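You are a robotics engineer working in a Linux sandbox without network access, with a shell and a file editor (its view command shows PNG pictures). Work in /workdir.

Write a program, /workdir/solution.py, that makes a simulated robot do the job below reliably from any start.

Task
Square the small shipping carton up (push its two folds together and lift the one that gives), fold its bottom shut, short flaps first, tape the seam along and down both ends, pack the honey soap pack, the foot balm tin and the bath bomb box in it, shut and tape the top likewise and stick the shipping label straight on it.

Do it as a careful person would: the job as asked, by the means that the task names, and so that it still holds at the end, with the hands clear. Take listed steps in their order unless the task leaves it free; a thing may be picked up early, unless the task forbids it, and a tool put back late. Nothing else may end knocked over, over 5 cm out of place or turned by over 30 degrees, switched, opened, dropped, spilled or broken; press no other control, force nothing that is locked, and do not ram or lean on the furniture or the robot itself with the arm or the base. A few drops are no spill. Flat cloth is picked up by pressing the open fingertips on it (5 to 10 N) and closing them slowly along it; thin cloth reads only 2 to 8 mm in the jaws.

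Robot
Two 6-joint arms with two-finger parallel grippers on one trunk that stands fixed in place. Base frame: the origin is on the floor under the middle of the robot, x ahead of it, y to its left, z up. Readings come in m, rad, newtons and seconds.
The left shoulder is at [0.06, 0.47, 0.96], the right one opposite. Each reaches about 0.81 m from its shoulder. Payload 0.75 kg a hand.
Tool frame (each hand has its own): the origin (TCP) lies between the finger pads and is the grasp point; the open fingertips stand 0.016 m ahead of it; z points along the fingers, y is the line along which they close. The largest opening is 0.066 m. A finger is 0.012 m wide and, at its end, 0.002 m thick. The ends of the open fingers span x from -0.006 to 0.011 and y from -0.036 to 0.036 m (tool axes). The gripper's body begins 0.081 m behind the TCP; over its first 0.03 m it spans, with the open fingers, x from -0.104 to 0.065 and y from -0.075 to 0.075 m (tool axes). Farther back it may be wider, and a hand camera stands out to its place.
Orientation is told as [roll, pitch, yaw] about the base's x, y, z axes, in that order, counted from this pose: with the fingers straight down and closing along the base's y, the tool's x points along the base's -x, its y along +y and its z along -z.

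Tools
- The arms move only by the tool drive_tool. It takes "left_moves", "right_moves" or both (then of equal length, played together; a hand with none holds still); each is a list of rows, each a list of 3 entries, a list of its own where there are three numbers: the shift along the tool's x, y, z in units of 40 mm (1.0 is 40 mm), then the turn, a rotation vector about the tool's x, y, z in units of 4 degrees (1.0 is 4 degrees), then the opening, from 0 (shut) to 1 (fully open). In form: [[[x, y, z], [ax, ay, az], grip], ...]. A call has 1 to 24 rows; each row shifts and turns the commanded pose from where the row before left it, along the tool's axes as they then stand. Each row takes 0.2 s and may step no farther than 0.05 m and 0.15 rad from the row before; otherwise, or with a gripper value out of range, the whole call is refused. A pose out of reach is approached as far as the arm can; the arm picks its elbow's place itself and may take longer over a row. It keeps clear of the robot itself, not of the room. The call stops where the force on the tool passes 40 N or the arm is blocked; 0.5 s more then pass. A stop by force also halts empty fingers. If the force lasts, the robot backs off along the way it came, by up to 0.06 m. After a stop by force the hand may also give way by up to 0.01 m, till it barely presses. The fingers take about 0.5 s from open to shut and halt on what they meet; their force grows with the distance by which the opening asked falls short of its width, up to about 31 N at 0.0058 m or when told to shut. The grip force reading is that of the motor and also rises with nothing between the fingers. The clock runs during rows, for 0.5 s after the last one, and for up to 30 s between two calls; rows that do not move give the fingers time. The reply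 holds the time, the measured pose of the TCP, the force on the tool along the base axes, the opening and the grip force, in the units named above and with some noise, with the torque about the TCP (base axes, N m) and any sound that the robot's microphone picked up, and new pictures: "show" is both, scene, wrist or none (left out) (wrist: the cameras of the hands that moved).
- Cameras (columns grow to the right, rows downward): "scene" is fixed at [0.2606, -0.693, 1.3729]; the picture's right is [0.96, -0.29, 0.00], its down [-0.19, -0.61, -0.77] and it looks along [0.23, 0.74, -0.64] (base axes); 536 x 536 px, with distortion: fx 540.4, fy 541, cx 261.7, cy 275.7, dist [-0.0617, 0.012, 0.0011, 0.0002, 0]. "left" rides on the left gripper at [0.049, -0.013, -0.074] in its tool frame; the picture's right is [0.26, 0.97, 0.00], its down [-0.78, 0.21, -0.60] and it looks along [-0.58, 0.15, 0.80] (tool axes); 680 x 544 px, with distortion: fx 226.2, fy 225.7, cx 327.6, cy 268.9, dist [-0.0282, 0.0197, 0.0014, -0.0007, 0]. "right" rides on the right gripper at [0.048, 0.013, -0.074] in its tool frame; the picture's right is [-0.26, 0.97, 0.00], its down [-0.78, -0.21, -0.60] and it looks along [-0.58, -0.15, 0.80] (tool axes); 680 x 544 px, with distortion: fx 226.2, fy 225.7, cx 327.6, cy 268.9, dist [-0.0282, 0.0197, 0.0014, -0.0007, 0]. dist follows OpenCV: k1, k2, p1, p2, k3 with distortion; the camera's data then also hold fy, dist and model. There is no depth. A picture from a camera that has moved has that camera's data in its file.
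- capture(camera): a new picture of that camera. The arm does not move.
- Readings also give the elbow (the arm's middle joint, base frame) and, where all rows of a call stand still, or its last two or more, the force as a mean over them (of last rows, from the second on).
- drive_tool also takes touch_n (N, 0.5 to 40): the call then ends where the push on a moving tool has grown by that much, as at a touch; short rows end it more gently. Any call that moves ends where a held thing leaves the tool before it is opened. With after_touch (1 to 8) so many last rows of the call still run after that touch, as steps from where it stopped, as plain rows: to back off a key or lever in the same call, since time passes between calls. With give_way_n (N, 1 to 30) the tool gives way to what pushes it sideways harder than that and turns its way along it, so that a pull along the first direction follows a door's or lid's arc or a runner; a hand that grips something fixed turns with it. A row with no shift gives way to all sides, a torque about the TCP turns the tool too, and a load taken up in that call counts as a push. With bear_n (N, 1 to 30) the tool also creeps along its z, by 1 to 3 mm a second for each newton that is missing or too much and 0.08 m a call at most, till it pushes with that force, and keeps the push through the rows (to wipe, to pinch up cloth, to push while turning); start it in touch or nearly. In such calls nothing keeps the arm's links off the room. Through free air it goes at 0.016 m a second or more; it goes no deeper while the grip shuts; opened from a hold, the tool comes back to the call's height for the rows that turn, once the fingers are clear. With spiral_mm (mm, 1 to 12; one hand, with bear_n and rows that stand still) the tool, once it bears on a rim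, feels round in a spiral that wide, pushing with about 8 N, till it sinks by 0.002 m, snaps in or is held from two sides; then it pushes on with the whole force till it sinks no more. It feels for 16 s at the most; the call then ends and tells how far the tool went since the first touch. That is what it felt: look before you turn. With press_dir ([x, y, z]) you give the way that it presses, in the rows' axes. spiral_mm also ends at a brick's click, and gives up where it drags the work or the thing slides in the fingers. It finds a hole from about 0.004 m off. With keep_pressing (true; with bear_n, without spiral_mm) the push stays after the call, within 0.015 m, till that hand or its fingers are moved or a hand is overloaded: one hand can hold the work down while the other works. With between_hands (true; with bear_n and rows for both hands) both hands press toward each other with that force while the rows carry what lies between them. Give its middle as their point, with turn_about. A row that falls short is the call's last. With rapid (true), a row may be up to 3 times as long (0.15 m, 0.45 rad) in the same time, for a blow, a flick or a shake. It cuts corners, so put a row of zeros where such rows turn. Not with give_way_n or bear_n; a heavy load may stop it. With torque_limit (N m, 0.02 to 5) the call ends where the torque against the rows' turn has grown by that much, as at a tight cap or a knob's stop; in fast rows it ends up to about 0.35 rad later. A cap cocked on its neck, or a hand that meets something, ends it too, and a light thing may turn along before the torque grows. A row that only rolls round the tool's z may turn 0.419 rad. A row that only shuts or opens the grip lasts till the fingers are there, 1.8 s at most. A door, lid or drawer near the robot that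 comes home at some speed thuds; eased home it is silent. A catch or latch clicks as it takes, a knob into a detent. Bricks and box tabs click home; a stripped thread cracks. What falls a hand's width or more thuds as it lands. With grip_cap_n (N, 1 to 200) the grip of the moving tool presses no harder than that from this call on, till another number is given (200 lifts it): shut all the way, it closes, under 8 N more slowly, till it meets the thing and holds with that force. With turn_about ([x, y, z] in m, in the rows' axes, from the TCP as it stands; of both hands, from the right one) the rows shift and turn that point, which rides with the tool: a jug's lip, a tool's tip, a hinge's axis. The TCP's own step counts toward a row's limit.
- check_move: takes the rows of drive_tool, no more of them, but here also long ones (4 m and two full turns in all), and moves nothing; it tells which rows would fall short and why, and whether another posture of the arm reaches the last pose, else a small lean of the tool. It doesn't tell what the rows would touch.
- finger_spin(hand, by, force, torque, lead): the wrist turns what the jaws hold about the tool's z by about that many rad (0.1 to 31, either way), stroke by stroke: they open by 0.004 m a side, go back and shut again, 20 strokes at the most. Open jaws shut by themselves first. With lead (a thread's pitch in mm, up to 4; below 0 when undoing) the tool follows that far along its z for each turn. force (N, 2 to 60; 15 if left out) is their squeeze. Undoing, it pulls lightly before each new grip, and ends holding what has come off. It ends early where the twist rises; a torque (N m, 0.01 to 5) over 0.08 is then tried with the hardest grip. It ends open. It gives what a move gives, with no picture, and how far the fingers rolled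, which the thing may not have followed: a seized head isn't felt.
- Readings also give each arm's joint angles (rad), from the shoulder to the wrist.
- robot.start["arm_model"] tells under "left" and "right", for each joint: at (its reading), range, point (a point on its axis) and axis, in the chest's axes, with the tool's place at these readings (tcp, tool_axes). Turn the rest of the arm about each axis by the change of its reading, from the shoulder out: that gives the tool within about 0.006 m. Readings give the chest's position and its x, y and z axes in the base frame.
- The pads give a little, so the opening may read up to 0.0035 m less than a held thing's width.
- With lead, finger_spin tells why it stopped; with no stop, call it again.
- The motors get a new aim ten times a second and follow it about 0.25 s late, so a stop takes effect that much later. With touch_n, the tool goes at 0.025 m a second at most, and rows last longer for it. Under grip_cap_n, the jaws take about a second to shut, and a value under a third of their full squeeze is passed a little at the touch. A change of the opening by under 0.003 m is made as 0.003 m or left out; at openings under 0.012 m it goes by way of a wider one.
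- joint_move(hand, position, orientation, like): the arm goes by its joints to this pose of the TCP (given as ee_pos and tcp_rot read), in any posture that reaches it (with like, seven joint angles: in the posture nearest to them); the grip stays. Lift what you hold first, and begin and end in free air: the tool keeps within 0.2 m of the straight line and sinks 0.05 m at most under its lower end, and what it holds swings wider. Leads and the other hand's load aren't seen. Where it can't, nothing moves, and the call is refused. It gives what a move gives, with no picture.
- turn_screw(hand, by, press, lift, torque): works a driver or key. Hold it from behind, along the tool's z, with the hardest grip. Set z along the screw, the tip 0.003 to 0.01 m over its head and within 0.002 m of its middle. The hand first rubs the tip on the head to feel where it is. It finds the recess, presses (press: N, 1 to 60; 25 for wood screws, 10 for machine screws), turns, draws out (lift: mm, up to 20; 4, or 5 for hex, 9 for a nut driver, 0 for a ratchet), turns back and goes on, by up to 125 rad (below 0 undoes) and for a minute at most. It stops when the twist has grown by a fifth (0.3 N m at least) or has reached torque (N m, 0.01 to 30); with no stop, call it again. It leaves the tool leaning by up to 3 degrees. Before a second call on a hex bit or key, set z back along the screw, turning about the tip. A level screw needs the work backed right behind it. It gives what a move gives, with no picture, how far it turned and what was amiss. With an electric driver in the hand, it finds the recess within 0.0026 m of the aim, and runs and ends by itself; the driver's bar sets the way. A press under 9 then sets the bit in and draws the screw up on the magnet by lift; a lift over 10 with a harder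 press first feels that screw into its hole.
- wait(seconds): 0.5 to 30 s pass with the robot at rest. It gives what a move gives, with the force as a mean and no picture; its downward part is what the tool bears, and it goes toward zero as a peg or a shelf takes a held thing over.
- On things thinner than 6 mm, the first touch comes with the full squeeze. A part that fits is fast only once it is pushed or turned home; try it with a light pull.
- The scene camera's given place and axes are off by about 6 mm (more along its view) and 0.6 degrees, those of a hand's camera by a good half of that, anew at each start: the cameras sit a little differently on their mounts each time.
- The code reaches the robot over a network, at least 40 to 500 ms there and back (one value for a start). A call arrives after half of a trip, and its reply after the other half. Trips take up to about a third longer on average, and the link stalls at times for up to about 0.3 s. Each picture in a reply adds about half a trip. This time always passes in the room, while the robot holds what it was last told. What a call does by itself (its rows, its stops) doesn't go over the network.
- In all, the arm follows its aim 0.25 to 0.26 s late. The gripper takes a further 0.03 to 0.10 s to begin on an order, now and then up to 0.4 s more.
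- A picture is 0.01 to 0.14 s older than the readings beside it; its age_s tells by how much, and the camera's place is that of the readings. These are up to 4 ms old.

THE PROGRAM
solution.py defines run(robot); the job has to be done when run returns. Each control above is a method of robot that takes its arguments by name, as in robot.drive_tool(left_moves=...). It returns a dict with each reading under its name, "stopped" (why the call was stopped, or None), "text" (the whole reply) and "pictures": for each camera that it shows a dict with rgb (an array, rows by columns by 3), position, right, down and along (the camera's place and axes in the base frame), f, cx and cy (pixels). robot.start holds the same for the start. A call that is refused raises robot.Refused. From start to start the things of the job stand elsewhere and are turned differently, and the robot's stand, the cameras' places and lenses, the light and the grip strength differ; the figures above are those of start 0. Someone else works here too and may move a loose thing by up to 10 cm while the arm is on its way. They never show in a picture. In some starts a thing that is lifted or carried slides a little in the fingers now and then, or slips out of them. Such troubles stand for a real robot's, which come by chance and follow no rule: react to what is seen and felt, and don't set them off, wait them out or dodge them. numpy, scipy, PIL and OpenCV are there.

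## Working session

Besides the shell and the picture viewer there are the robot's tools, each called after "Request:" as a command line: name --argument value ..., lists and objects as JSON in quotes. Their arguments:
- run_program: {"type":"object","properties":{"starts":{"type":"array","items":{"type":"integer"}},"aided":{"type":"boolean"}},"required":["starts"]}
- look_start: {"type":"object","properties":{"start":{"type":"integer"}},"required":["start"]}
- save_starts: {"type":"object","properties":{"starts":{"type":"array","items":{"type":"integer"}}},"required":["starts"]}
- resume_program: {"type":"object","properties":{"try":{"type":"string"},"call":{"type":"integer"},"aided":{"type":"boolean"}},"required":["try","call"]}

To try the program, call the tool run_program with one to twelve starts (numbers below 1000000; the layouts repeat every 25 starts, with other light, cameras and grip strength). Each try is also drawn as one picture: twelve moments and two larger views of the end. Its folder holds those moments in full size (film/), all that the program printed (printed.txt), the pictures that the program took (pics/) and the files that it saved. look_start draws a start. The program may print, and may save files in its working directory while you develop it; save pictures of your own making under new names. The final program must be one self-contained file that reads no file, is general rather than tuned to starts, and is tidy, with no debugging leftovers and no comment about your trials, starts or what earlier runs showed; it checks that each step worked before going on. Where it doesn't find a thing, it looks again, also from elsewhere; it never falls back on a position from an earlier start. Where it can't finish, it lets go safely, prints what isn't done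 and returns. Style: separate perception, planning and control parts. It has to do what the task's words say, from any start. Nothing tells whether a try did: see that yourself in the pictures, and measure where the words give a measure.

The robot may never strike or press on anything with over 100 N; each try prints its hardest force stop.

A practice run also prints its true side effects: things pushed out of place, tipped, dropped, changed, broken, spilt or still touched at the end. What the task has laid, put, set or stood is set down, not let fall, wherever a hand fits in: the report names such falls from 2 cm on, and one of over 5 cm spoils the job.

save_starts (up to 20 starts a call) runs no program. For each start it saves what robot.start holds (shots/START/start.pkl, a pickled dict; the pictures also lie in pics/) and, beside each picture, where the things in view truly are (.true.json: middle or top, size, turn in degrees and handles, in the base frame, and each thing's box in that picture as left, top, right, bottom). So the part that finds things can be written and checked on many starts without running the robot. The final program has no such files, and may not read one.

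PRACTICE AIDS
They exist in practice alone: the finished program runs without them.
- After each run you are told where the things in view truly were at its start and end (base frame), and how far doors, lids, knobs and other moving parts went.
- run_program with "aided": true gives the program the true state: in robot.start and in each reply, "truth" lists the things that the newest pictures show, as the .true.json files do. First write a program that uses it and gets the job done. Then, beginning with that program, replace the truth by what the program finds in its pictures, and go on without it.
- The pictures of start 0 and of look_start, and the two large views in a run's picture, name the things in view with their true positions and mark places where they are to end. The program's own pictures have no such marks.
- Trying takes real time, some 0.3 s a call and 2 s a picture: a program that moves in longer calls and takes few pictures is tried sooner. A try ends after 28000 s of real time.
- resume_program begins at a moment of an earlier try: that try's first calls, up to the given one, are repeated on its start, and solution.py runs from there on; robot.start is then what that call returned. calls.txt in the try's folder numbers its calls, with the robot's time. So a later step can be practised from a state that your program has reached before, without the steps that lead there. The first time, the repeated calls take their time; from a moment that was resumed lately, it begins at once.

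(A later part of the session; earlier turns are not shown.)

```bash
cd /workdir && cat src/e_ctl.py src/f_work.py
```

```text
from d_plan import *

# ======================================================================
# Control: soft arms with friction, driven by compensated joint aims
# ======================================================================

STIFFNESS = np.array([80.0, 240.0, 250.0, 72.0, 180.0, 31.0])
FRICTION = np.array([0.22, 0.15, 0.3, 0.15, 0.1, 0.3]) * DEG
FRICTION_PER_LOAD = np.array([0.0, 0.075, 0.03, 0.0, 0.0, 0.0]) * DEG
SAG_PER_LOAD = np.array([0.0, 0.14, 0.16, 0.0, 0.0, 0.0]) * DEG
LINK_WEIGHTS = (9.8, 9.0, 4.9)
SETTLED = np.array([0.15, 0.15, 0.25, 0.4, 0.4, 0.6]) * DEG
GIVE = 0.002
ROWS_PER_CALL = 24

# What a hand bears: the weight (N), and where it acts in tool axes.
GUN_HALF_LIFTED = 2.0, np.array([0.05, 0.0, 0.0])
GUN_LIFTED = 4.5, np.array([0.065, 0.0, 0.05])
GOODS_WEIGHT = 0.8


def joint_torques(points, lines, force, at):
    return (lines * np.cross(at - points, force)).sum(1)


class Arm:
    """One arm: where it is meant to be, and the command that keeps it there."""

    def __init__(self, hand, reading):
        self.hand = hand
        self.linkage = self.drawing = Linkage(hand)
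        self.load = None
        self.read(reading)
        self.rest_here(OPEN)

    def read(self, reading):
        self.q = np.delete(reading[self.hand + "_joint angles"], 2)
        self.width = reading[self.hand + "_grip_width"]
        self.force = np.array(reading[self.hand + "_ft_force"])

    def rest_here(self, width):
        self.aim, self.pose = self.q.copy(), self.now.but(width=width)
        self.sense, self.trim = np.zeros(6), np.zeros(6)
        self.sent, self.known = self.drawing.forward(self.q), False

    def calibrate(self, linkage):
        self.linkage = linkage
        self.pose = linkage.forward(self.aim).but(width=self.pose.width)

    @property
    def now(self):
        return self.linkage.forward(self.q).but(width=self.width)

    @property
    def lag(self):
        return self.pose.p - self.now.p

    def blocks(self):
        return arm_blocks(self.linkage, self.q, self.width)

    def command(self):
        """The pose to command so that the arm comes to rest at its aim and pushes as asked, and its joint angles."""
        points, lines, p, R = self.linkage.chain(self.aim)
        masses = (points[2], points[3], p - 0.11 * R[:, 2])
        own = sum(joint_torques(points, lines, -w * Z, at) * (np.arange(6) < n)
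                  for w, at, n in zip(LINK_WEIGHTS, masses, (2, 3, 6)))
        outer = joint_torques(points, lines, -self.pose.push, p)
        if self.load is not None:
            outer += joint_torques(points, lines, -self.load[0] * Z, p + R @ self.load[1])
        friction = FRICTION + FRICTION_PER_LOAD * np.abs(own + outer)
        q = self.aim - SAG_PER_LOAD * own - outer / STIFFNESS + self.sense * friction + self.trim
        return self.drawing.forward(q), q

    def advance(self, pose, q):
        step = q - self.aim
        self.sense = np.clip(self.sense + step / (0.15 * DEG), -1, 1)
        self.trim = self.trim * np.exp(-np.abs(step[:3]).sum() / 0.5)
        self.aim, self.pose = q, pose

    def row(self, pose):
        """Advance the aim to a nearby pose; the drive_tool row that does so."""
        q = self.linkage.nearest(pose, self.aim)
        if q is None or np.abs(q - self.aim).max() > 1.2:
            raise Failed(f"the {self.hand} hand cannot reach {pose.p.round(3)}")
        self.advance(pose, q)
        wanted, sent = self.command()[0], self.sent
        shift, twist = (wanted.p - sent.p) @ sent.R, turn_vector(sent.R.T @ wanted.R)
        f = min(1.0, 0.049 / (np.linalg.norm(shift) + 1e-9), 0.148 / (np.linalg.norm(twist) + 1e-9))
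        self.sent = Pose(sent.p + sent.R @ shift * f, sent.R @ turn(twist * f))
        return [(shift * f / 0.04).tolist(), (twist * f / DEG / 4).tolist(), float(np.clip(pose.width / OPEN, 0, 1))]

    def correct(self):
        """Shift the command by what the joints lack; whether any did."""
        lack = self.aim - self.q
        off = np.abs(lack) > SETTLED
        self.trim = self.trim + lack * off * np.where(lack * self.sense < 0, 0.6, 1.0)
        self.sense = np.where(off, np.sign(lack), self.sense)
        return off.any()


class Control:
    """Moves the two hands through poses."""

    def __init__(self, robot):
        self.robot = robot
        self.arm = {hand: Arm(hand, robot.start) for hand in HANDS}
        self.rips = 0

    def take(self, reading, hands):
        for arm in self.arm.values():
            arm.read(reading)
        self.rips += str(reading.get("heard")).count("rip")
        if reading["stopped"]:
            for hand in hands:
                self.arm[hand].rest_here(self.arm[hand].pose.width)
            raise Failed("a move was stopped: " + reading["stopped"])

    def follow(self, step=0.02, angle=0.1, hold=0, **ways):
        """Take the hands through equally many poses in straight pieces, and stay for so many rows."""
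        ways = {hand: way if isinstance(way, list) else [way] for hand, way in ways.items()}
        before = {hand: copy.copy(self.arm[hand]) for hand in ways}
        rows = {hand: [] for hand in ways}
        try:
            for poses in zip(*ways.values()):
                pieces = {hand: (self.arm[hand].pose, pose) for hand, pose in zip(ways, poses)}
                count = max(1, *(int(np.ceil(size - 1e-6)) for a, b in pieces.values() for size in (
                    (np.linalg.norm(b.p - a.p) + GIVE * np.linalg.norm(b.push - a.push)) / step,
                    np.linalg.norm(turn_vector(a.R.T @ b.R)) / angle)))
                for hand, (a, b) in pieces.items():
                    rows[hand] += [self.arm[hand].row(a.toward(b, (i + 1) / count)) for i in range(count)]
        except Failed:
            for hand, arm in before.items():
                vars(self.arm[hand]).update(vars(arm))
            raise
        for hand in ways:
            rows[hand] += [self.arm[hand].row(self.arm[hand].pose) for _ in range(hold)]
        for first in range(0, len(rows[hand]), ROWS_PER_CALL):
            part = {hand + "_moves": moves[first:first + ROWS_PER_CALL] for hand, moves in rows.items()}
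            self.take(self.robot.drive_tool(**part), ways)

    def grip(self, **widths):
        self.follow(hold=3, **{hand: self.arm[hand].pose.but(width=width) for hand, width in widths.items()})

    def settle(self, *hands):
        """In free air, work off what sag and friction have left."""
        for _ in range(2):
            late = {hand: self.arm[hand].pose for hand in hands if self.arm[hand].correct()}
            if late:
                self.follow(hold=1, **late)

    def press(self, way_on=0.015, **pushes):
        """Go on along each added push until the hand bears on something with it, by way_on at most; how far each went."""
        starts = {hand: self.arm[hand].pose for hand in pushes}
        gone = dict.fromkeys(pushes, 0.0)
        for _ in range(5):
            self.follow(step=0.008, hold=1, **{hand: starts[hand].but(gone[hand] * unit(push), push=starts[hand].push + push)
                                               for hand, push in pushes.items()})
            wanted = {hand: min(gone[hand] - self.arm[hand].lag @ unit(push), way_on) for hand, push in pushes.items()}
            if all(abs(wanted[hand] - gone[hand]) < 0.001 for hand in pushes):
                break
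            gone = wanted
        return {hand: self.arm[hand].pose.p - starts[hand].p for hand in pushes}

    def wait(self, seconds):
        self.take(self.robot.wait(seconds=seconds), ())

    def swing(self, hand, q):
        """Go by the joints, through free air; this also tells the robot's command afresh."""
        arm = self.arm[hand]
        before = copy.copy(arm)
        arm.trim = np.zeros(6)
        arm.advance(arm.linkage.forward(q).but(width=arm.pose.width), q)
        arm.sent, command = arm.command()
        try:
            reading = self.robot.joint_move(
                hand=hand, position=arm.sent.p.tolist(), like=np.insert(command, 2, 0.0).tolist(),
                orientation=Rotation.from_matrix(arm.sent.R @ FINGERS_DOWN).as_euler("xyz").tolist())
        except self.robot.Refused as refusal:
            vars(arm).update(vars(before))
            raise Failed(f"a move was refused: {refusal}")
        arm.known = True
        self.take(reading, [hand])

    def picture(self, camera):
        """A new picture, and the joint readings of the arm that carries its camera."""
        picture = self.robot.capture(camera=camera)["pictures"][camera]
        return picture, self.arm[camera].q.copy() if camera in HANDS else None
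from e_ctl import *

# ======================================================================
# Seeing, planning and moving together: the means that all steps share
# ======================================================================

UNSEEN = np.array([box((172, 1000), (-1000, 1000), (700, 850)), box((600, 1000), (-800, 300), (700, 1020))])
CAMERAS = ("scene",) + HANDS
FOLDING_AZIMUTHS = (-25, -35, -45, -55, -65, -75, -85)
PACKING_AZIMUTHS = (-15, -30, -45, -60, -75, -90)


class Worker:
    """Keeps track of the things, of what the hands hold (in tool axes) and of which hands must not be moved."""

    def __init__(self, robot):
        self.control, self.world, self.plan = Control(robot), World(), None
        self.arm = self.control.arm
        self.held, self.busy, self.unparked = {}, set(), set(GOODS_NAMES)
        self.folding_station = self.packing_station = self.views = None

    @property
    def carton(self):
        return self.world.carton

    def note(self, thing):
        self.world.things[thing.name] = thing
        return thing

    def arm_space(self, hand):
        """The blocks of an arm and of what it holds."""
        load = self.held[hand].carried(ORIGIN, self.arm[hand].now).bulk() if hand in self.held else NOTHING
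        return np.concatenate([self.arm[hand].blocks(), load])

    def on_table(self, but=None):
        away = {but, LABEL.name} | {thing.name for thing in self.held.values()}
        return np.concatenate([thing.bulk() for name, thing in self.world.things.items() if name not in away])

    def travel(self, hand, q):
        """Swing an arm through free air to a posture; the other arm gives way if it is idle."""
        arm, other = self.arm[hand], OTHER[hand]
        held = self.held[hand].bulk() if hand in self.held else NOTHING
        if other not in self.busy and clearance(sweep(arm.linkage, q, q, OPEN, held), self.arm_space(other)) < 0.015:
            self.rest(other)
        room = [UNSEEN, TRUNK[:1]] if self.plan is None else [TABLE_TOP, self.plan.fixed, self.on_table()]
        for posture in route(arm.linkage, arm.aim, q, arm.pose.width, np.concatenate(room + [self.arm_space(other)]), held):
            self.control.swing(hand, posture)

    def rest(self, *hands):
        for hand in hands:
            if np.abs(self.arm[hand].aim - REST).max() > 0.01:
                self.travel(hand, REST)

    def look(self, *cameras):
        self.control.wait(0.5)
        return [self.world.view(camera, *self.control.picture(camera)) for camera in cameras]

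    def looks_around(self, hands):
        """Views from one survey posture after another."""
        for q in SURVEY:
            for hand in hands:
                self.travel(hand, q)
                yield from self.look(hand)
                self.rest(hand) if self.plan else None

    def survey(self):
        """Look at the table from many sides, to correct the arms and cameras and to find everything."""
        self.rest(*HANDS)
        views = self.look(*CAMERAS)
        for hand in HANDS:
            views += self.looks_around([hand])
            self.rest(hand)
        missing = self.world.survey(views)
        if missing:
            raise Failed("not found: " + ", ".join(missing))
        self.plan = Planner(self.world)
        for hand in HANDS:
            self.arm[hand].calibrate(self.plan.linkage[hand])
        self.choose_stations()

    def choose_stations(self):
        """Where the carton is to stand for its short flaps and for packing, once the goods are out of the way."""
        cleared = copy.copy(self.world)
        cleared.things = {name: thing for name, thing in self.world.things.items() if name not in GOODS_NAMES}
        plan, tube = Planner(cleared), Carton().bent(0, 90).standing(np.array([0.39, -0.02]), -50)
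        self.folding_station = plan.station(tube, plan.short_flaps, FOLDING_AZIMUTHS)[0]
        open_box = self.folding_station.folded(range(4), 90).upended().folded([RIGHT, LEFT], SPLAYED)
        self.packing_station = plan.station(open_box.placed(self.folding_station.middle, -50), plan.packing, PACKING_AZIMUTHS)[0]

    def watch(self, point):
        """Views of a point from the scene camera and from both hands, the idle ones brought up to it."""
        for hand in HANDS:
            if hand not in self.busy and hand not in self.held:
                stroke = self.plan.watch(hand, point, np.concatenate([self.on_table(), self.arm_space(OTHER[hand])]))
                if stroke.room > 0:
                    self.begin(stroke, settle=False)
        return self.look(*CAMERAS)

    def find(self, *guesses):
        """A thing that is expected in one of these states, looked for from more and more places."""
        views = self.watch(self.note(guesses[0]).middle)
        more = self.looks_around([hand for hand in HANDS if hand not in self.busy and hand not in self.held])
        while (found := locate(guesses, views)) is None:
            added = list(itertools.islice(more, 2))
            if not added:
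                raise Failed(f"the {guesses[0].name} is not to be found")
            views += added
        self.views = views
        return self.note(found)

    def begin(self, stroke, settle=True):
        """Bring the hands to where a stroke and its partner begin."""
        if stroke.partner is not None and stroke.partner.hand not in self.busy:
            self.begin(stroke.partner)
            if stroke.partner.partner is not None:
                return
        hand, arm, start = stroke.hand, self.arm[stroke.hand], stroke.way[0]
        if np.abs(arm.aim - stroke.postures[0]).max() > 0.15 or not arm.known:
            self.travel(hand, stroke.postures[0])
        self.control.follow(**{hand: start.but(width=arm.pose.width if hand in self.held else None)})
        if settle:
            self.control.settle(hand)

    def make_way(self, stroke):
        """Get an idle arm out of the space that a stroke needs."""
        if stroke.room <= 0:
            raise Failed("the work is out of reach")
        self.rest(*(hand for hand in HANDS if hand not in stroke.hands | self.busy
                    and clearance(self.arm_space(hand), stroke.swept) < 0.025))

    def ready(self, name, planning):
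        """Bring the hands to the start of a stroke on a thing, and correct the stroke by a look from there."""
        for _ in range(4):
            thing = self.world.things[name]
            stroke = planning(thing)
            self.make_way(stroke)
            self.begin(stroke)
            seen = confirm(thing, self.look(*CAMERAS))
            if seen is None:
                self.find(thing)
            elif (stroke := planning(self.note(seen))).room > 0:
                self.begin(stroke)
                return stroke
        raise Failed(f"the {name} does not stay in reach")

    def follow(self, stroke, part, **options):
        """Take a hand along a part of its stroke, and its partner along the same part."""
        self.control.follow(**{one.hand: one.way[part] for one in (stroke, stroke.partner) if one}, **options)

    def take(self, name, planning):
        """Grip one of the goods and lift it; the stroke that goes on from there."""
        stroke = self.ready(name, planning)
        hand, (_, grip, lifted) = stroke.hand, stroke.way[:3]
        self.control.follow(step=0.01, **{hand: grip})
        self.control.grip(**{hand: 0.0})
        self.check_grip(hand, lifted.width - 0.004)
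        self.held[hand] = stroke.places[0].carried(grip, ORIGIN)
        self.arm[hand].load = GOODS_WEIGHT, np.zeros(3)
        return stroke

    def check_grip(self, hand, width):
        if not -0.006 < self.arm[hand].width - width < 0.004:
            raise Failed(f"the {hand} hand does not hold what it should")

    def let_go(self, hand, width):
        self.control.grip(**{hand: width})
        self.held.pop(hand, None)
        self.arm[hand].load = None

    def move_good(self, name, planning):
        stroke = self.take(name, planning)
        hand, way = stroke.hand, stroke.way
        self.control.follow(**{hand: [pose.but(width=0.0) for pose in way[2:-2]]})
        self.check_grip(hand, way[-1].width - 0.004)
        self.control.settle(hand)
        self.control.follow(step=0.01, **{hand: way[-2].but(width=0.0)})
        self.let_go(hand, way[-1].width + 0.003)
        self.control.follow(**{hand: way[-1].but(width=way[-1].width + 0.003)})
        return self.note(stroke.places[-1])

    def parking(self, good):
        return self.plan.parking(good, self.packing_station, self.unparked)

    def parked(self, good):
        arrangement = self.plan.arrangement(self.packing_station)
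        return self.plan.packing_in(good, self.packing_station, arrangement, self.unparked).room > ENOUGH / 2

    def park(self, name):
        """Put one of the goods aside on the table."""
        for _ in range(3):
            if self.parked(self.find(self.move_good(name, self.parking).resting())):
                return

    def clear_table(self):
        """Put the goods aside, the leftmost first, unless they lie as well where they are."""
        for good in sorted((thing for name, thing in self.world.things.items() if name in GOODS_NAMES), key=lambda one: -one.p[1]):
            stroke = self.parking(good)
            if stroke.room > 0 and not (self.parked(good) and np.linalg.norm(good.p[:2] - ASIDE) <
                                        np.linalg.norm(stroke.places[-1].p[:2] - ASIDE) + 0.04):
                self.park(good.name)
            self.unparked.discard(good.name)

    def pinch(self, *strokes):
        """Close the hands on the flaps that they stand over."""
        self.control.follow(step=0.01, **{stroke.hand: stroke.way[1] for stroke in strokes})
        self.control.grip(**{stroke.hand: 0.0 for stroke in strokes})

    def lug(self, stroke):
        """Move the carton, or its flaps, by one pinch or by two."""
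        strokes = [one for one in (stroke, stroke.partner) if one]
        self.pinch(*strokes)
        self.control.follow(step=0.012, angle=0.06, hold=2,
                            **{one.hand: [pose.but(width=0.0) for pose in one.way[2:-1]] for one in strokes})
        self.control.grip(**{one.hand: PINCH_OPENING for one in strokes})
        self.follow(stroke, -1)

    def drag(self, stroke):
        hand, way = stroke.hand, stroke.way
        self.control.follow(step=0.01, **{hand: way[1]})
        found = self.control.press(**{hand: -7 * Z})[hand]
        pull = 3 * (way[-2].p - way[1].p) / max(0.02, np.linalg.norm(way[-2].p - way[1].p))
        self.control.follow(step=0.01, angle=0.04, **{hand: [pose.but(found, push=pull - 7 * Z) for pose in way[2:-1]]})
        self.control.follow(**{hand: self.arm[hand].now.but(0.05 * Z, OPEN)})

    def clamp(self, stroke):
        """Move the shut carton between the two hands."""
        self.follow(stroke, slice(1, 3), step=0.008, hold=2)
        self.follow(stroke, slice(3, -2), step=0.012, angle=0.07, hold=1)
        self.follow(stroke, slice(-2, None), step=0.01)

    def bring(self, work, azimuths, goal=None):
        """Move the carton until a piece of work can be done where it is, by way of a goal if one is given."""
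        for attempt in range(7):
            room = self.plan.room_for(self.carton, work)
            arrived = goal is not None and apart(spot_of(self.carton), spot_of(goal)) < 0.012
            if room > (0.0 if arrived or attempt > 3 else ENOUGH):
                return
            if goal is None or arrived:
                goal, most = self.plan.station(self.carton, work, azimuths)
                if most <= max(room + 0.002, 0.0):
                    break
            stroke = self.ready("carton", lambda carton: self.plan.moving(carton, carton.placed(goal.middle, goal.azimuth)))
            (self.drag if self.carton.flat else self.clamp if self.carton.shut else self.lug)(stroke)
            self.find(stroke.places[-1], self.carton)
        if self.plan.room_for(self.carton, work) <= 0:
            raise Failed("the carton cannot be brought into reach")
```

```bash
cd /workdir && cat src/g_job.py dev/devjob.py dev/lg.sh dev/ed.py
```

```text
from f_work import *

# ======================================================================
# The job, step by step
# ======================================================================

SQUARE = 68
LYING_AZIMUTHS = (-110, -100, -90, -80, -70, -60)
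SEALING_AZIMUTHS = (-20, -28, -36, -44, -52)


class Job(Worker):
    """Each step starts from what is known of the things, so that it can be taken up again after a failure."""

    def __init__(self, robot):
        super().__init__(robot)
        self.gun_stroke = self.arrangement = None

    def square_up(self):
        for _ in range(5):
            if self.carton.flat:
                self.bring(lambda carton: self.plan.squaring(carton, self.folding_station), LYING_AZIMUTHS)
                self.open_out()
            elif self.carton.fold < SQUARE:
                self.bend()
            else:
                return
        raise Failed("the carton does not stay open")

    def open_out(self):
        """Push the two folds together, and lift the far one."""
        stroke = self.ready("carton", self.plan.opening)
        self.follow(stroke, 1, step=0.01)
        found = self.control.press(left=-8 * Z, right=-8 * Z)
        way = [pose.but(found["right"]) for pose in stroke.way[2:]]
        self.control.follow(step=0.008, right=way, left=bracing(stop_pose(self.carton, 70).but(found["left"]), way))
        self.control.follow(left=stroke.partner.way[0], right=way[-1].but(0.04 * Z))
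        self.find(self.carton.bent(0, 20), self.carton.bent(0, 40), self.carton)

    def bend(self):
        """Open the carton far beyond square, so that it springs back to square."""
        stroke = self.ready("carton", self.plan.bending)
        carton = self.carton
        half, square, beyond = bending_ways(carton)
        self.follow(stroke, 1, step=0.01)
        found = self.control.press(left=-8 * Z)["left"]
        stop, *leaving = (pose.but(found) for pose in stop_leaving_way(carton))
        first = stop_pose(carton, 70).but(found) if carton.fold < 45 else stop
        self.control.follow(step=0.01, right=half[2:], left=bracing(first, half[2:]))
        self.control.follow(step=0.01, angle=0.15, right=square, left=bracing(stop, square))
        found = self.control.press(0.008, right=beyond[0].push - square[-1].push)["right"]
        self.control.follow(left=leaving)
        self.control.follow(step=0.008, right=[pose.but(found) for pose in beyond])
        slid = carton.at(carton.p - 0.025 * carton.R[:, 0])
        self.find(slid.bent(0, 90), carton.bent(0, 65), carton.bent(0, 40), carton)

    def stand_up(self):
        """Stand the squared carton on its top flaps."""
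        def standing_up(carton):
            return self.plan.standing_up(carton, self.folding_station)

        for _ in range(3):
            if self.carton.R[2, 2] > 0.9:
                return
            if standing_up(self.carton).room <= 0:
                self.bring(lambda carton: iter([standing_up(carton)]), LYING_AZIMUTHS)
            stroke = self.ready("carton", standing_up)
            self.lug(stroke)
            self.find(stroke.places[-1], self.carton)
        raise Failed("the carton does not stand")

    def fold_short_flaps(self):
        for _ in range(6):
            sides = [side for side in (NEAR, FAR) if self.carton.flap(side) < LEVEL]
            if not sides:
                return
            self.bring(self.plan.short_flaps, FOLDING_AZIMUTHS)
            if len(sides) == 2 and abs(self.carton.fold - 90) > 3:
                stroke = self.ready("carton", self.plan.truing)
                self.lug(stroke)
                self.find(stroke.places[-1].bent(0, 90))
            else:
                self.hook(sides[0])
        raise Failed("the short flaps do not stay down")

    def hook(self, side):
        stroke = self.ready("carton", lambda carton: self.plan.short_flap(carton, side))
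        hand, brace, way = stroke.hand, stroke.partner, stroke.way
        self.pinch(brace)
        grip = self.arm[brace.hand].pose
        self.control.follow(step=0.008, **{hand: way[1:], brace.hand: bracing(grip, way[1:])})
        self.control.wait(4)
        back = [pose.but(push=(0, 0, 0)) for pose in way[-2::-1]]
        self.control.follow(**{hand: back, brace.hand: bracing(grip, back)})
        self.control.grip(**{brace.hand: PINCH_OPENING})
        self.control.follow(**{brace.hand: brace.way[0]})
        carton = self.find(self.carton.folded(side, 90), self.carton)
        self.note(carton.folded(side, short_flap_angle(carton, side, self.views)))

    def fold_long_flaps(self):
        for _ in range(3):
            if min(self.carton.flap([RIGHT, LEFT])) > BENT:
                return
            self.bring(self.plan.sealing, SEALING_AZIMUTHS)
            second = self.ready("carton", self.plan.long_flaps)
            first, pinch = second.partner, second.partner.partner
            self.pinch(pinch)
            self.control.follow(step=0.008, right=first.way[1:], left=bracing(self.arm["left"].pose, first.way[1:]))
            self.control.press(0.006, right=-12 * Z)
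            self.control.grip(left=PINCH_OPENING)
            self.control.follow(left=pinch.way[0])
            self.busy.add("right")
            self.begin(second)
            self.control.follow(step=0.008, left=second.way[1:], right=bracing(self.arm["right"].pose, second.way[1:]))
            self.control.press(0.006, left=-10 * Z)
            self.control.wait(4)
            self.busy.clear()
            self.control.follow(step=0.01, **{one.hand: [one.way[k].but(0.006 * Z, push=(0, 0, 0)) for k in (-2, -3, -4, -5, -6)]
                                              for one in (first, second)})
            self.control.follow(**{one.hand: one.way[-6].back(0.04).but(push=(0, 0, 0)) for one in (first, second)})
            self.find(self.carton.folded([RIGHT, LEFT], 50), self.carton.folded(RIGHT, 50), self.carton)
        raise Failed("the long flaps do not stay down")

    def fetch_gun(self):
        self.gun_stroke = self.ready(GUN.name, self.plan.fetching)
        arm, (_, grip, low, high) = self.arm["right"], self.gun_stroke.way
        self.control.follow(step=0.01, right=grip)
        self.control.grip(right=0.0)
        self.check_grip("right", GUN_HANDLE)
        self.held["right"], arm.load = gun_in_hand(), GUN_HALF_LIFTED
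        self.control.follow(step=0.01, right=low.but(width=0.0))
        arm.load = GUN_LIFTED
        self.control.follow(step=0.012, right=high.but(width=0.0))
        self.check_grip("right", GUN_HANDLE)

    def return_gun(self):
        arm, (above, grip, _, _) = self.arm["right"], self.gun_stroke.way
        self.travel("right", self.gun_stroke.postures[-1])
        self.control.settle("right")
        self.control.follow(right=grip.but(0.13 * Z, 0.0))
        arm.load = GUN_HALF_LIFTED
        self.control.follow(step=0.008, right=grip.but(0.004 * Z, 0.0))
        arm.load = None
        self.let_go("right", 0.05)
        self.control.follow(right=above.but(0.04 * Z, 0.05))

    def sight_gun(self):
        """Bring the gun to the carton's far end, and see how it hangs in the hand."""
        stroke = self.plan.taping(self.carton.folded(range(4), 90), self.held["right"])
        self.make_way(stroke)
        self.begin(stroke)
        self.busy = {"right"}
        hand, gun = self.arm["right"].now, self.held["right"]
        self.held["right"] = gun_in_view(gun, hand, self.watch(gun.carried(ORIGIN, hand).p + 0.04 * Z))

    def set_roller(self, leg):
        """Bring the roller onto the card for a leg of the taping stroke; the way over which it is to roll."""
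        coming, rolling = tape_ways(self.carton, self.held["right"])[leg]
        self.control.follow(step=0.012, right=coming)
        self.control.press(0.035, right=rolling[0].push)
        way = unit(rolling[0].push)
        found = way * ((self.arm["right"].pose.p - rolling[0].p) @ way)
        gun = self.held["right"]
        self.held["right"] = gun.at(gun.p - found @ rolling[0].R)
        return [pose.but(found) for pose in rolling]

    def tape(self):
        """Hold the long flaps shut, and roll the tape up the far end, along the seam and down the near end."""
        self.bring(self.plan.sealing, SEALING_AZIMUTHS)
        self.fetch_gun()
        self.sight_gun()
        hold = self.ready("carton", self.plan.hold)
        self.follow(hold, slice(1, None), step=0.006)
        self.control.press(0.008, left=-16 * Z)
        self.busy = set(HANDS)
        carton = self.find(self.carton.folded(range(4), 90))
        self.control.follow(step=0.005, right=self.set_roller(0))
        top = self.set_roller(1)
        self.control.follow(step=0.007, right=top[:2])
        self.busy = {"right"}
        self.control.follow(left=hold.way[0])
        steady = self.plan.steady(carton, self.plan.taping(carton, self.held["right"]))
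        self.begin(steady)
        self.follow(steady, slice(1, None), step=0.01)
        self.control.press(0.008, left=-12 * Z)
        self.control.follow(step=0.007, right=top[2:])
        self.control.follow(step=0.005, right=self.set_roller(2))
        self.control.follow(step=0.012, right=tape_ways(carton, self.held["right"])[3][0])
        self.control.follow(left=steady.way[1::-1])
        self.busy.clear()
        self.return_gun()
        self.find(carton)

    def turn_over(self):
        self.bring(lambda carton: iter([self.plan.turning(carton)]), (-65, -50, -35, -20))
        stroke = self.ready("carton", self.plan.turning)
        self.clamp(stroke)
        self.find(stroke.places[-1].upended(), self.carton)

    def splay(self):
        """Bend the long flaps outward, to make room for the hand."""
        def splaying(carton):
            yield self.plan.splaying(carton)

        for _ in range(3):
            if max(self.carton.flap([RIGHT, LEFT])) < -25:
                return
            self.bring(splaying, (-60, -45, -30, -15, 0))
            self.lug(self.ready("carton", self.plan.splaying))
            self.find(self.carton.folded([RIGHT, LEFT], SPLAYED), self.carton)
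        raise Failed("the long flaps do not stay open")

    def pack(self):
        self.splay()
        self.arrangement = self.arrangement or self.plan.arrangement(self.packing_station)
        for name in (name for name in GOODS_NAMES if name in self.world.things):
            def planning(good):
                return self.plan.packing_in(good, self.carton, self.arrangement)

            def packing(carton):
                yield Stroke(self.plan.arranging(carton, self.arrangement))
                yield self.plan.packing_in(self.world.things[name], carton, self.arrangement)

            if planning(self.world.things[name]).room <= 0 and not self.parked(self.world.things[name]):
                self.park(name)
            self.bring(packing, PACKING_AZIMUTHS, self.packing_station)
            self.move_good(name, planning)
            self.world.things.pop(name)
            self.find(self.carton)

    def label(self):
        self.bring(self.plan.labelling, (-45, -30, -15, 0))
        peel = self.ready(LABEL.name, lambda label: self.plan.peeling(label, self.carton))
        self.control.follow(step=0.008, left=peel.way[1:3])
        self.control.grip(left=0.0)
        self.control.follow(step=0.006, left=[pose.but(width=0.0) for pose in peel.way[3:]])
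        self.held["left"] = label_in_hand(peel.way[2])
        lay = self.plan.laying(self.carton)
        self.begin(lay)
        self.control.follow(step=0.005, left=lay.way[1:-3])
        self.busy.add("left")
        self.dab(self.plan.dabbing(self.carton, DABS[:1], lay), stay=True)
        self.let_go("left", lay.way[-3].width)
        self.control.follow(step=0.005, left=lay.way[-3:])
        self.busy.clear()
        self.control.follow(right=self.arm["right"].pose.but(0.03 * Z, push=(0, 0, 0)))
        self.rest("left")
        self.dab(self.plan.dabbing(self.carton, DABS))
        self.find(label_place(self.carton))

    def dab(self, stroke, stay=False):
        self.begin(stroke)
        for above, spot in zip(stroke.way[1::3], stroke.way[2::3]):
            self.control.follow(step=0.01, right=[above, spot])
            self.control.press(0.008, right=-8 * Z)
            if not stay:
                self.control.follow(right=above)

    def recover(self):
        """Get the hands free after a failure, put the gun back, and see where the carton is."""
        self.busy.clear()
        for hand, arm in self.arm.items():
            if self.held.get(hand, self.carton).name != GUN.name:
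                self.let_go(hand, max(arm.pose.width, min(arm.width + 0.02, OPEN)))
            self.control.follow(**{hand: arm.now.back(0.03).but(0.03 * Z, arm.pose.width)})
        if "right" in self.held:
            self.return_gun()
        self.find(self.carton)

    def steps(self):
        closing = [("fold the short flaps", self.fold_short_flaps), ("fold the long flaps", self.fold_long_flaps),
                   ("tape the seam", self.tape)]
        return ([("find the things", self.survey), ("make room", self.clear_table),
                 ("square the carton up", self.square_up), ("stand it up", self.stand_up)]
                + [(words + " of the bottom", step) for words, step in closing]
                + [("turn the carton over", self.turn_over), ("pack the goods", self.pack)]
                + [(words + " of the top", step) for words, step in closing]
                + [("stick the label on", self.label), ("take the hands away", lambda: self.rest(*HANDS))])
"""the real Job with logging against the truth, checkpoints and a stop"""
import sys,os,glob,pickle,time,traceback,warnings; warnings.filterwarnings('ignore')
sys.path.insert(0,'/workdir/dev')
from tr import truth
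import f_work,g_job,c_see,e_ctl
from g_job import *
_log=open('log.txt','a',buffering=1)
def log(*a): print(*a,file=_log)
def mm(v): return '['+' '.join('%.0f'%x for x in np.atleast_1d(v)*1e3)+']'
def ints(v): return '['+' '.join('%.0f'%x for x in np.atleast_1d(v))+']'
LIMIT=2400
TRACE=set()
class Spy:
    where=None
    def __init__(s,robot): s.robot=robot; s.start=robot.start; s.Refused=robot.Refused; s.n=0; s.time=robot.start['time']; s.truth={}; s.last=robot.start
    def __getattr__(s,name):
        def call(**k):
            r=getattr(s.robot,name)(**k); s.n+=1
            if 'time' in r: s.time=r['time']; s.last=r
            if s.time-s.start['time']>LIMIT: raise RuntimeError('dev time limit')
            if name=='capture': s.truth.update(truth(r.get('truth')))
            else: s.truth={}
            if r.get('heard'): log('      heard',r['heard'],'#%d'%s.n,s.where(r) if s.where else '')
            if r.get('stopped'): log('      STOP',r['stopped'][:90],'#%d'%s.n,*(f"{h}{mm(r[h+'_ee_pos'])} F{ints(r[h+'_ft_force'])}" for h in HANDS))
            return r
        return call
NAMES={'tape gun':'blue tape gun','label':'shipping label'}
def against(thing,T):
    if thing is None: return 'None'
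    if thing.name!='carton':
        t=T.get(NAMES.get(thing.name,thing.name)); p=thing.p+(thing.R@[-.1415,.0505,0] if thing.name==GUN.name else 0)
        o=f'{thing.name[:9]} {mm(p)} {azimuth_of(thing.R[:,0]):.0f}'
        return o+(f" err{mm(p-t['centre'])} yaw {t['yaw']} tilt {t['tilt']}" if t else '')
    o=f'carton {mm(thing.middle)} az{thing.azimuth:.1f} {ints(thing.angles[:5])}'
    C=thing.blocks().mean(1); W=[np.array(t['centre']) for k,t in T.items() if k=='C' or k.endswith(' wall')]
    if W:
        E=np.array([C[np.linalg.norm(C[:4]-w,axis=1).argmin()]-w for w in W]); o+=f' err{mm(E.mean(0))}~{np.linalg.norm(E-E.mean(0),axis=1).max()*1e3:.0f}'
        A={}
        for k,t in T.items():
            if k.endswith(' flap'):
                H=[thing.wall(i)[0]+s*HINGE_HEIGHT[i]*thing.R[:,2] for s in (1,-1) for i in range(4)]
                A[int(np.linalg.norm(np.array(H)-t['pivot'],axis=1).argmin())]=t['now']
        g=lambda r:' '.join('%.0f'%A[i] if i in A else '?' for i in r)
        o+=f" true fold {T.get('C left wall',{}).get('now','?')} [{g(range(4))}] [{g(range(4,8))}] yaw {T.get('C',{}).get('yaw','?')} tilt {T.get('C',{}).get('tilt','?')}"
    return o
class DevControl(Control):
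    verbose=False
    def tell(s,tag,hands):
        o=f'    {tag} #{s.robot.n}'
        for h in hands:
            a=s.arm[h]; o+=f' {h[0].upper()}{mm(a.now.p)} lag{mm(a.lag)} a{np.linalg.norm(turn_vector(a.now.R.T@a.pose.R))/DEG:.1f} w{a.width*1e3:.1f} F{ints(a.force)}'
        log(o)
    def follow(s,step=0.02,angle=0.1,hold=0,**ways):
        f=sys._getframe(1)
        while f.f_code.co_name in ('follow','grip','pinch') : f=f.f_back
        name=f.f_code.co_name; e_ctl.ROWS_PER_CALL=2 if name+'/2' in TRACE else 24
        if name in TRACE and all(isinstance(w,list) for w in ways.values()):
            for k,poses in enumerate(zip(*ways.values())):
                super().follow(step,angle,0,**dict(zip(ways,poses))); s.tell(f'  {name}.{k}',ways); s.job.peek()
            return
        super().follow(step,angle,hold,**ways)
        if f.f_code.co_name not in ('begin','settle','press'): s.tell(f'{f.f_code.co_name}:{f.f_lineno}',ways)
    def press(s,*a,**k):
        r=super().press(*a,**k); s.tell('press '+' '.join(mm(v) for v in r.values()),k); return r
class DevJob(Job):
    def __init__(s,robot):
        f_work.Control=DevControl; super().__init__(Spy(robot)); s.spy=s.control.robot
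        s.control.job=s
        def where(r):
            if 'right' not in s.held: return ''
            g=s.held['right'].carried(ORIGIN,s.arm['right'].linkage.forward(np.delete(r['right_joint angles'],2)))
            return 'roller'+mm((g.p-seam_point(s.carton))@s.carton.R)
        s.spy.where=where
        def wrap_(mod,name):
            real=getattr(c_see,name)
            def call(*a):
                t0=time.process_time(); r=real(*a); views=a[-1]
                shown=r.carried(ORIGIN,a[1]) if name=='gun_in_view' else r
                log(f'  {name} #{s.spy.n} t{s.spy.time:.0f}',against(shown,s.spy.truth),'' if r is None else f'agree {agreement(shown,views):.2f}',f'{time.process_time()-t0:.0f}s')
                if r is None: log('     expected',against(a[0][0] if name=='locate' else a[0],s.spy.truth))
                with open('looks.pkl','ab') as f: pickle.dump((name,s.spy.n,a[:-1],[(v.camera,v.q,v.call,v.table_hue) for v in views],s.world.rig.errors,dict(s.spy.truth),r),f)
                return r
            setattr(mod,name,call)
        wrap_(f_work,'locate'); wrap_(f_work,'confirm'); wrap_(g_job,'gun_in_view')
    def peek(s,camera='scene'):
        s.spy.capture(camera=camera); log('        ',against(s.carton,s.spy.truth).split(' err')[-1],*[against(t.carried(ORIGIN,s.arm[h].now),s.spy.truth) for h,t in s.held.items()])
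    def set_roller(s,leg):
        r=super().set_roller(leg); log('    roller in hand',mm(s.held['right'].p)); s.peek(); return r
    def hook(s,side):
        super().hook(side); log('  flap seen at',s.carton.flap(side)); s.save(s.k)
    def look(s,*cameras):
        views=super().look(*cameras)
        for k,v in enumerate(views): v.call=s.spy.n-len(views)+1+k
        return views
    def survey(s):
        super().survey(); T=truth(s.spy.start.get('truth'))
        for t in s.world.things.values(): log('  ',against(t,T))
        log('   edge %.2f leaflet'%-s.world.margin(np.array([0.0,-0.1,0])),mm(s.world.leaflet.p),'offsets',(s.world.rig.errors[[*range(6),*range(18,24)]]/DEG).round(1),'seal',mm(s.folding_station.middle[:2]),round(s.folding_station.azimuth),'pack',mm(s.packing_station.middle[:2]),round(s.packing_station.azimuth))
    def ready(s,name,planning):
        k=super().ready(name,planning); log(f'  ready for {sys._getframe(1).f_code.co_name} #{s.spy.n} {k.hand} room {k.room*1e3:.0f}',(f'to {mm(k.places[-1].middle)} {azimuth_of(k.places[-1].R[:,0]):.0f}' if k.places else '')); s.save(s.k); return k
    def find(s,*g):
        r=super().find(*g); s.save(s.k); return r
    def save(s,k):
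        state={n:v for n,v in vars(s).items() if n not in ('control','spy','views')}
        with open('state.pkl','ab') as f: pickle.dump((s.spy.n,s.spy.time,s.spy.last['right_ee_pos'],s.spy.last['left_ee_pos'],k,state),f)
    def restore(s):
        st=s.spy.start
        for name in sorted(glob.glob('/workdir/runs/*/state.pkl'),reverse=True):
            hit=None
            with open(name,'rb') as f:
                while True:
                    try: n,t,r,l,k,state=pickle.load(f)
                    except Exception: break
                    if -0.06<st['time']-t<8 and np.allclose(r,st['right_ee_pos'],atol=1e-3) and np.allclose(l,st['left_ee_pos'],atol=1e-3): hit=n,k,state
            if hit:
                n,k,state=hit; vars(s).update(state); s.control.arm=s.arm; [setattr(t,'shape',GUN.shape) for t in s.world.things.values() if t.name==GUN.name]; s.spy.n=n; s.plan=Planner(s.world); log('restored',name,n,k); return k
        raise RuntimeError('no checkpoint')
def go(robot,stop=None,tries=2,job=DevJob,limit=2400,trace=()):
    global LIMIT; LIMIT=limit; TRACE.update(trace)
    j=job(robot); first=j.restore() if robot.start['time']>0 else 0; words=''
    try:
        for k,(words,step) in list(enumerate(j.steps()))[first:]:
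            j.k=k
            if k: j.save(k)
            if k==stop: break
            log(f'== {k} {words} #{j.spy.n} t{j.spy.time:.0f} cpu{time.process_time():.0f}')
            for attempt in range(tries):
                try:
                    if attempt: j.recover()
                    step(); break
                except Failed as e:
                    log('!! FAILED',e,' < '.join(f'{x.name}:{x.lineno}' for x in traceback.extract_tb(e.__traceback__)[:0:-1]),f'#{j.spy.n}')
            else: print('gave up at',words); break
        log(f'== end #{j.spy.n} t{j.spy.time:.0f} cpu{time.process_time():.0f}')
    except Exception: log(traceback.format_exc()); print('crash at',words)
#!/bin/sh
# lg.sh run [from] : log with the peek lines joined and shortened
sed -n "/${2:-restored\\|== 0}/,\$p" /workdir/runs/$1*/log.txt | sed -e ':a;N;$!ba;s/\n         */ | /g' | sed -e 's/true fold//; s/ tilt 90//; s/fold_long_flaps/long/; s/fold_short_flaps/short/; s/^  *//; s/-0\b/0/g' | cut -c1-${3:-220}
def sub(p,a,b):
    p='/workdir/'+p; s=open(p).read(); assert s.count(a)==1,(p,a,s.count(a)); open(p,'w').write(s.replace(a,b))
def cut(p,first,upto,new):
    p='/workdir/'+p; s=open(p).read(); assert s.count(first)==1,(first,s.count(first)); a=s.index(first); b=s.index(upto,a) if upto else len(s); open(p,'w').write(s[:a]+new+s[b:])
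def stub(args):
    open('/workdir/solution.py','w').write(f'''import os,sys
os.environ['OMP_NUM_THREADS']=os.environ['OPENBLAS_NUM_THREADS']='1'
sys.path.insert(0,'/workdir/dev')
import devjob
def run(robot): devjob.go(robot,{args})
''')
```

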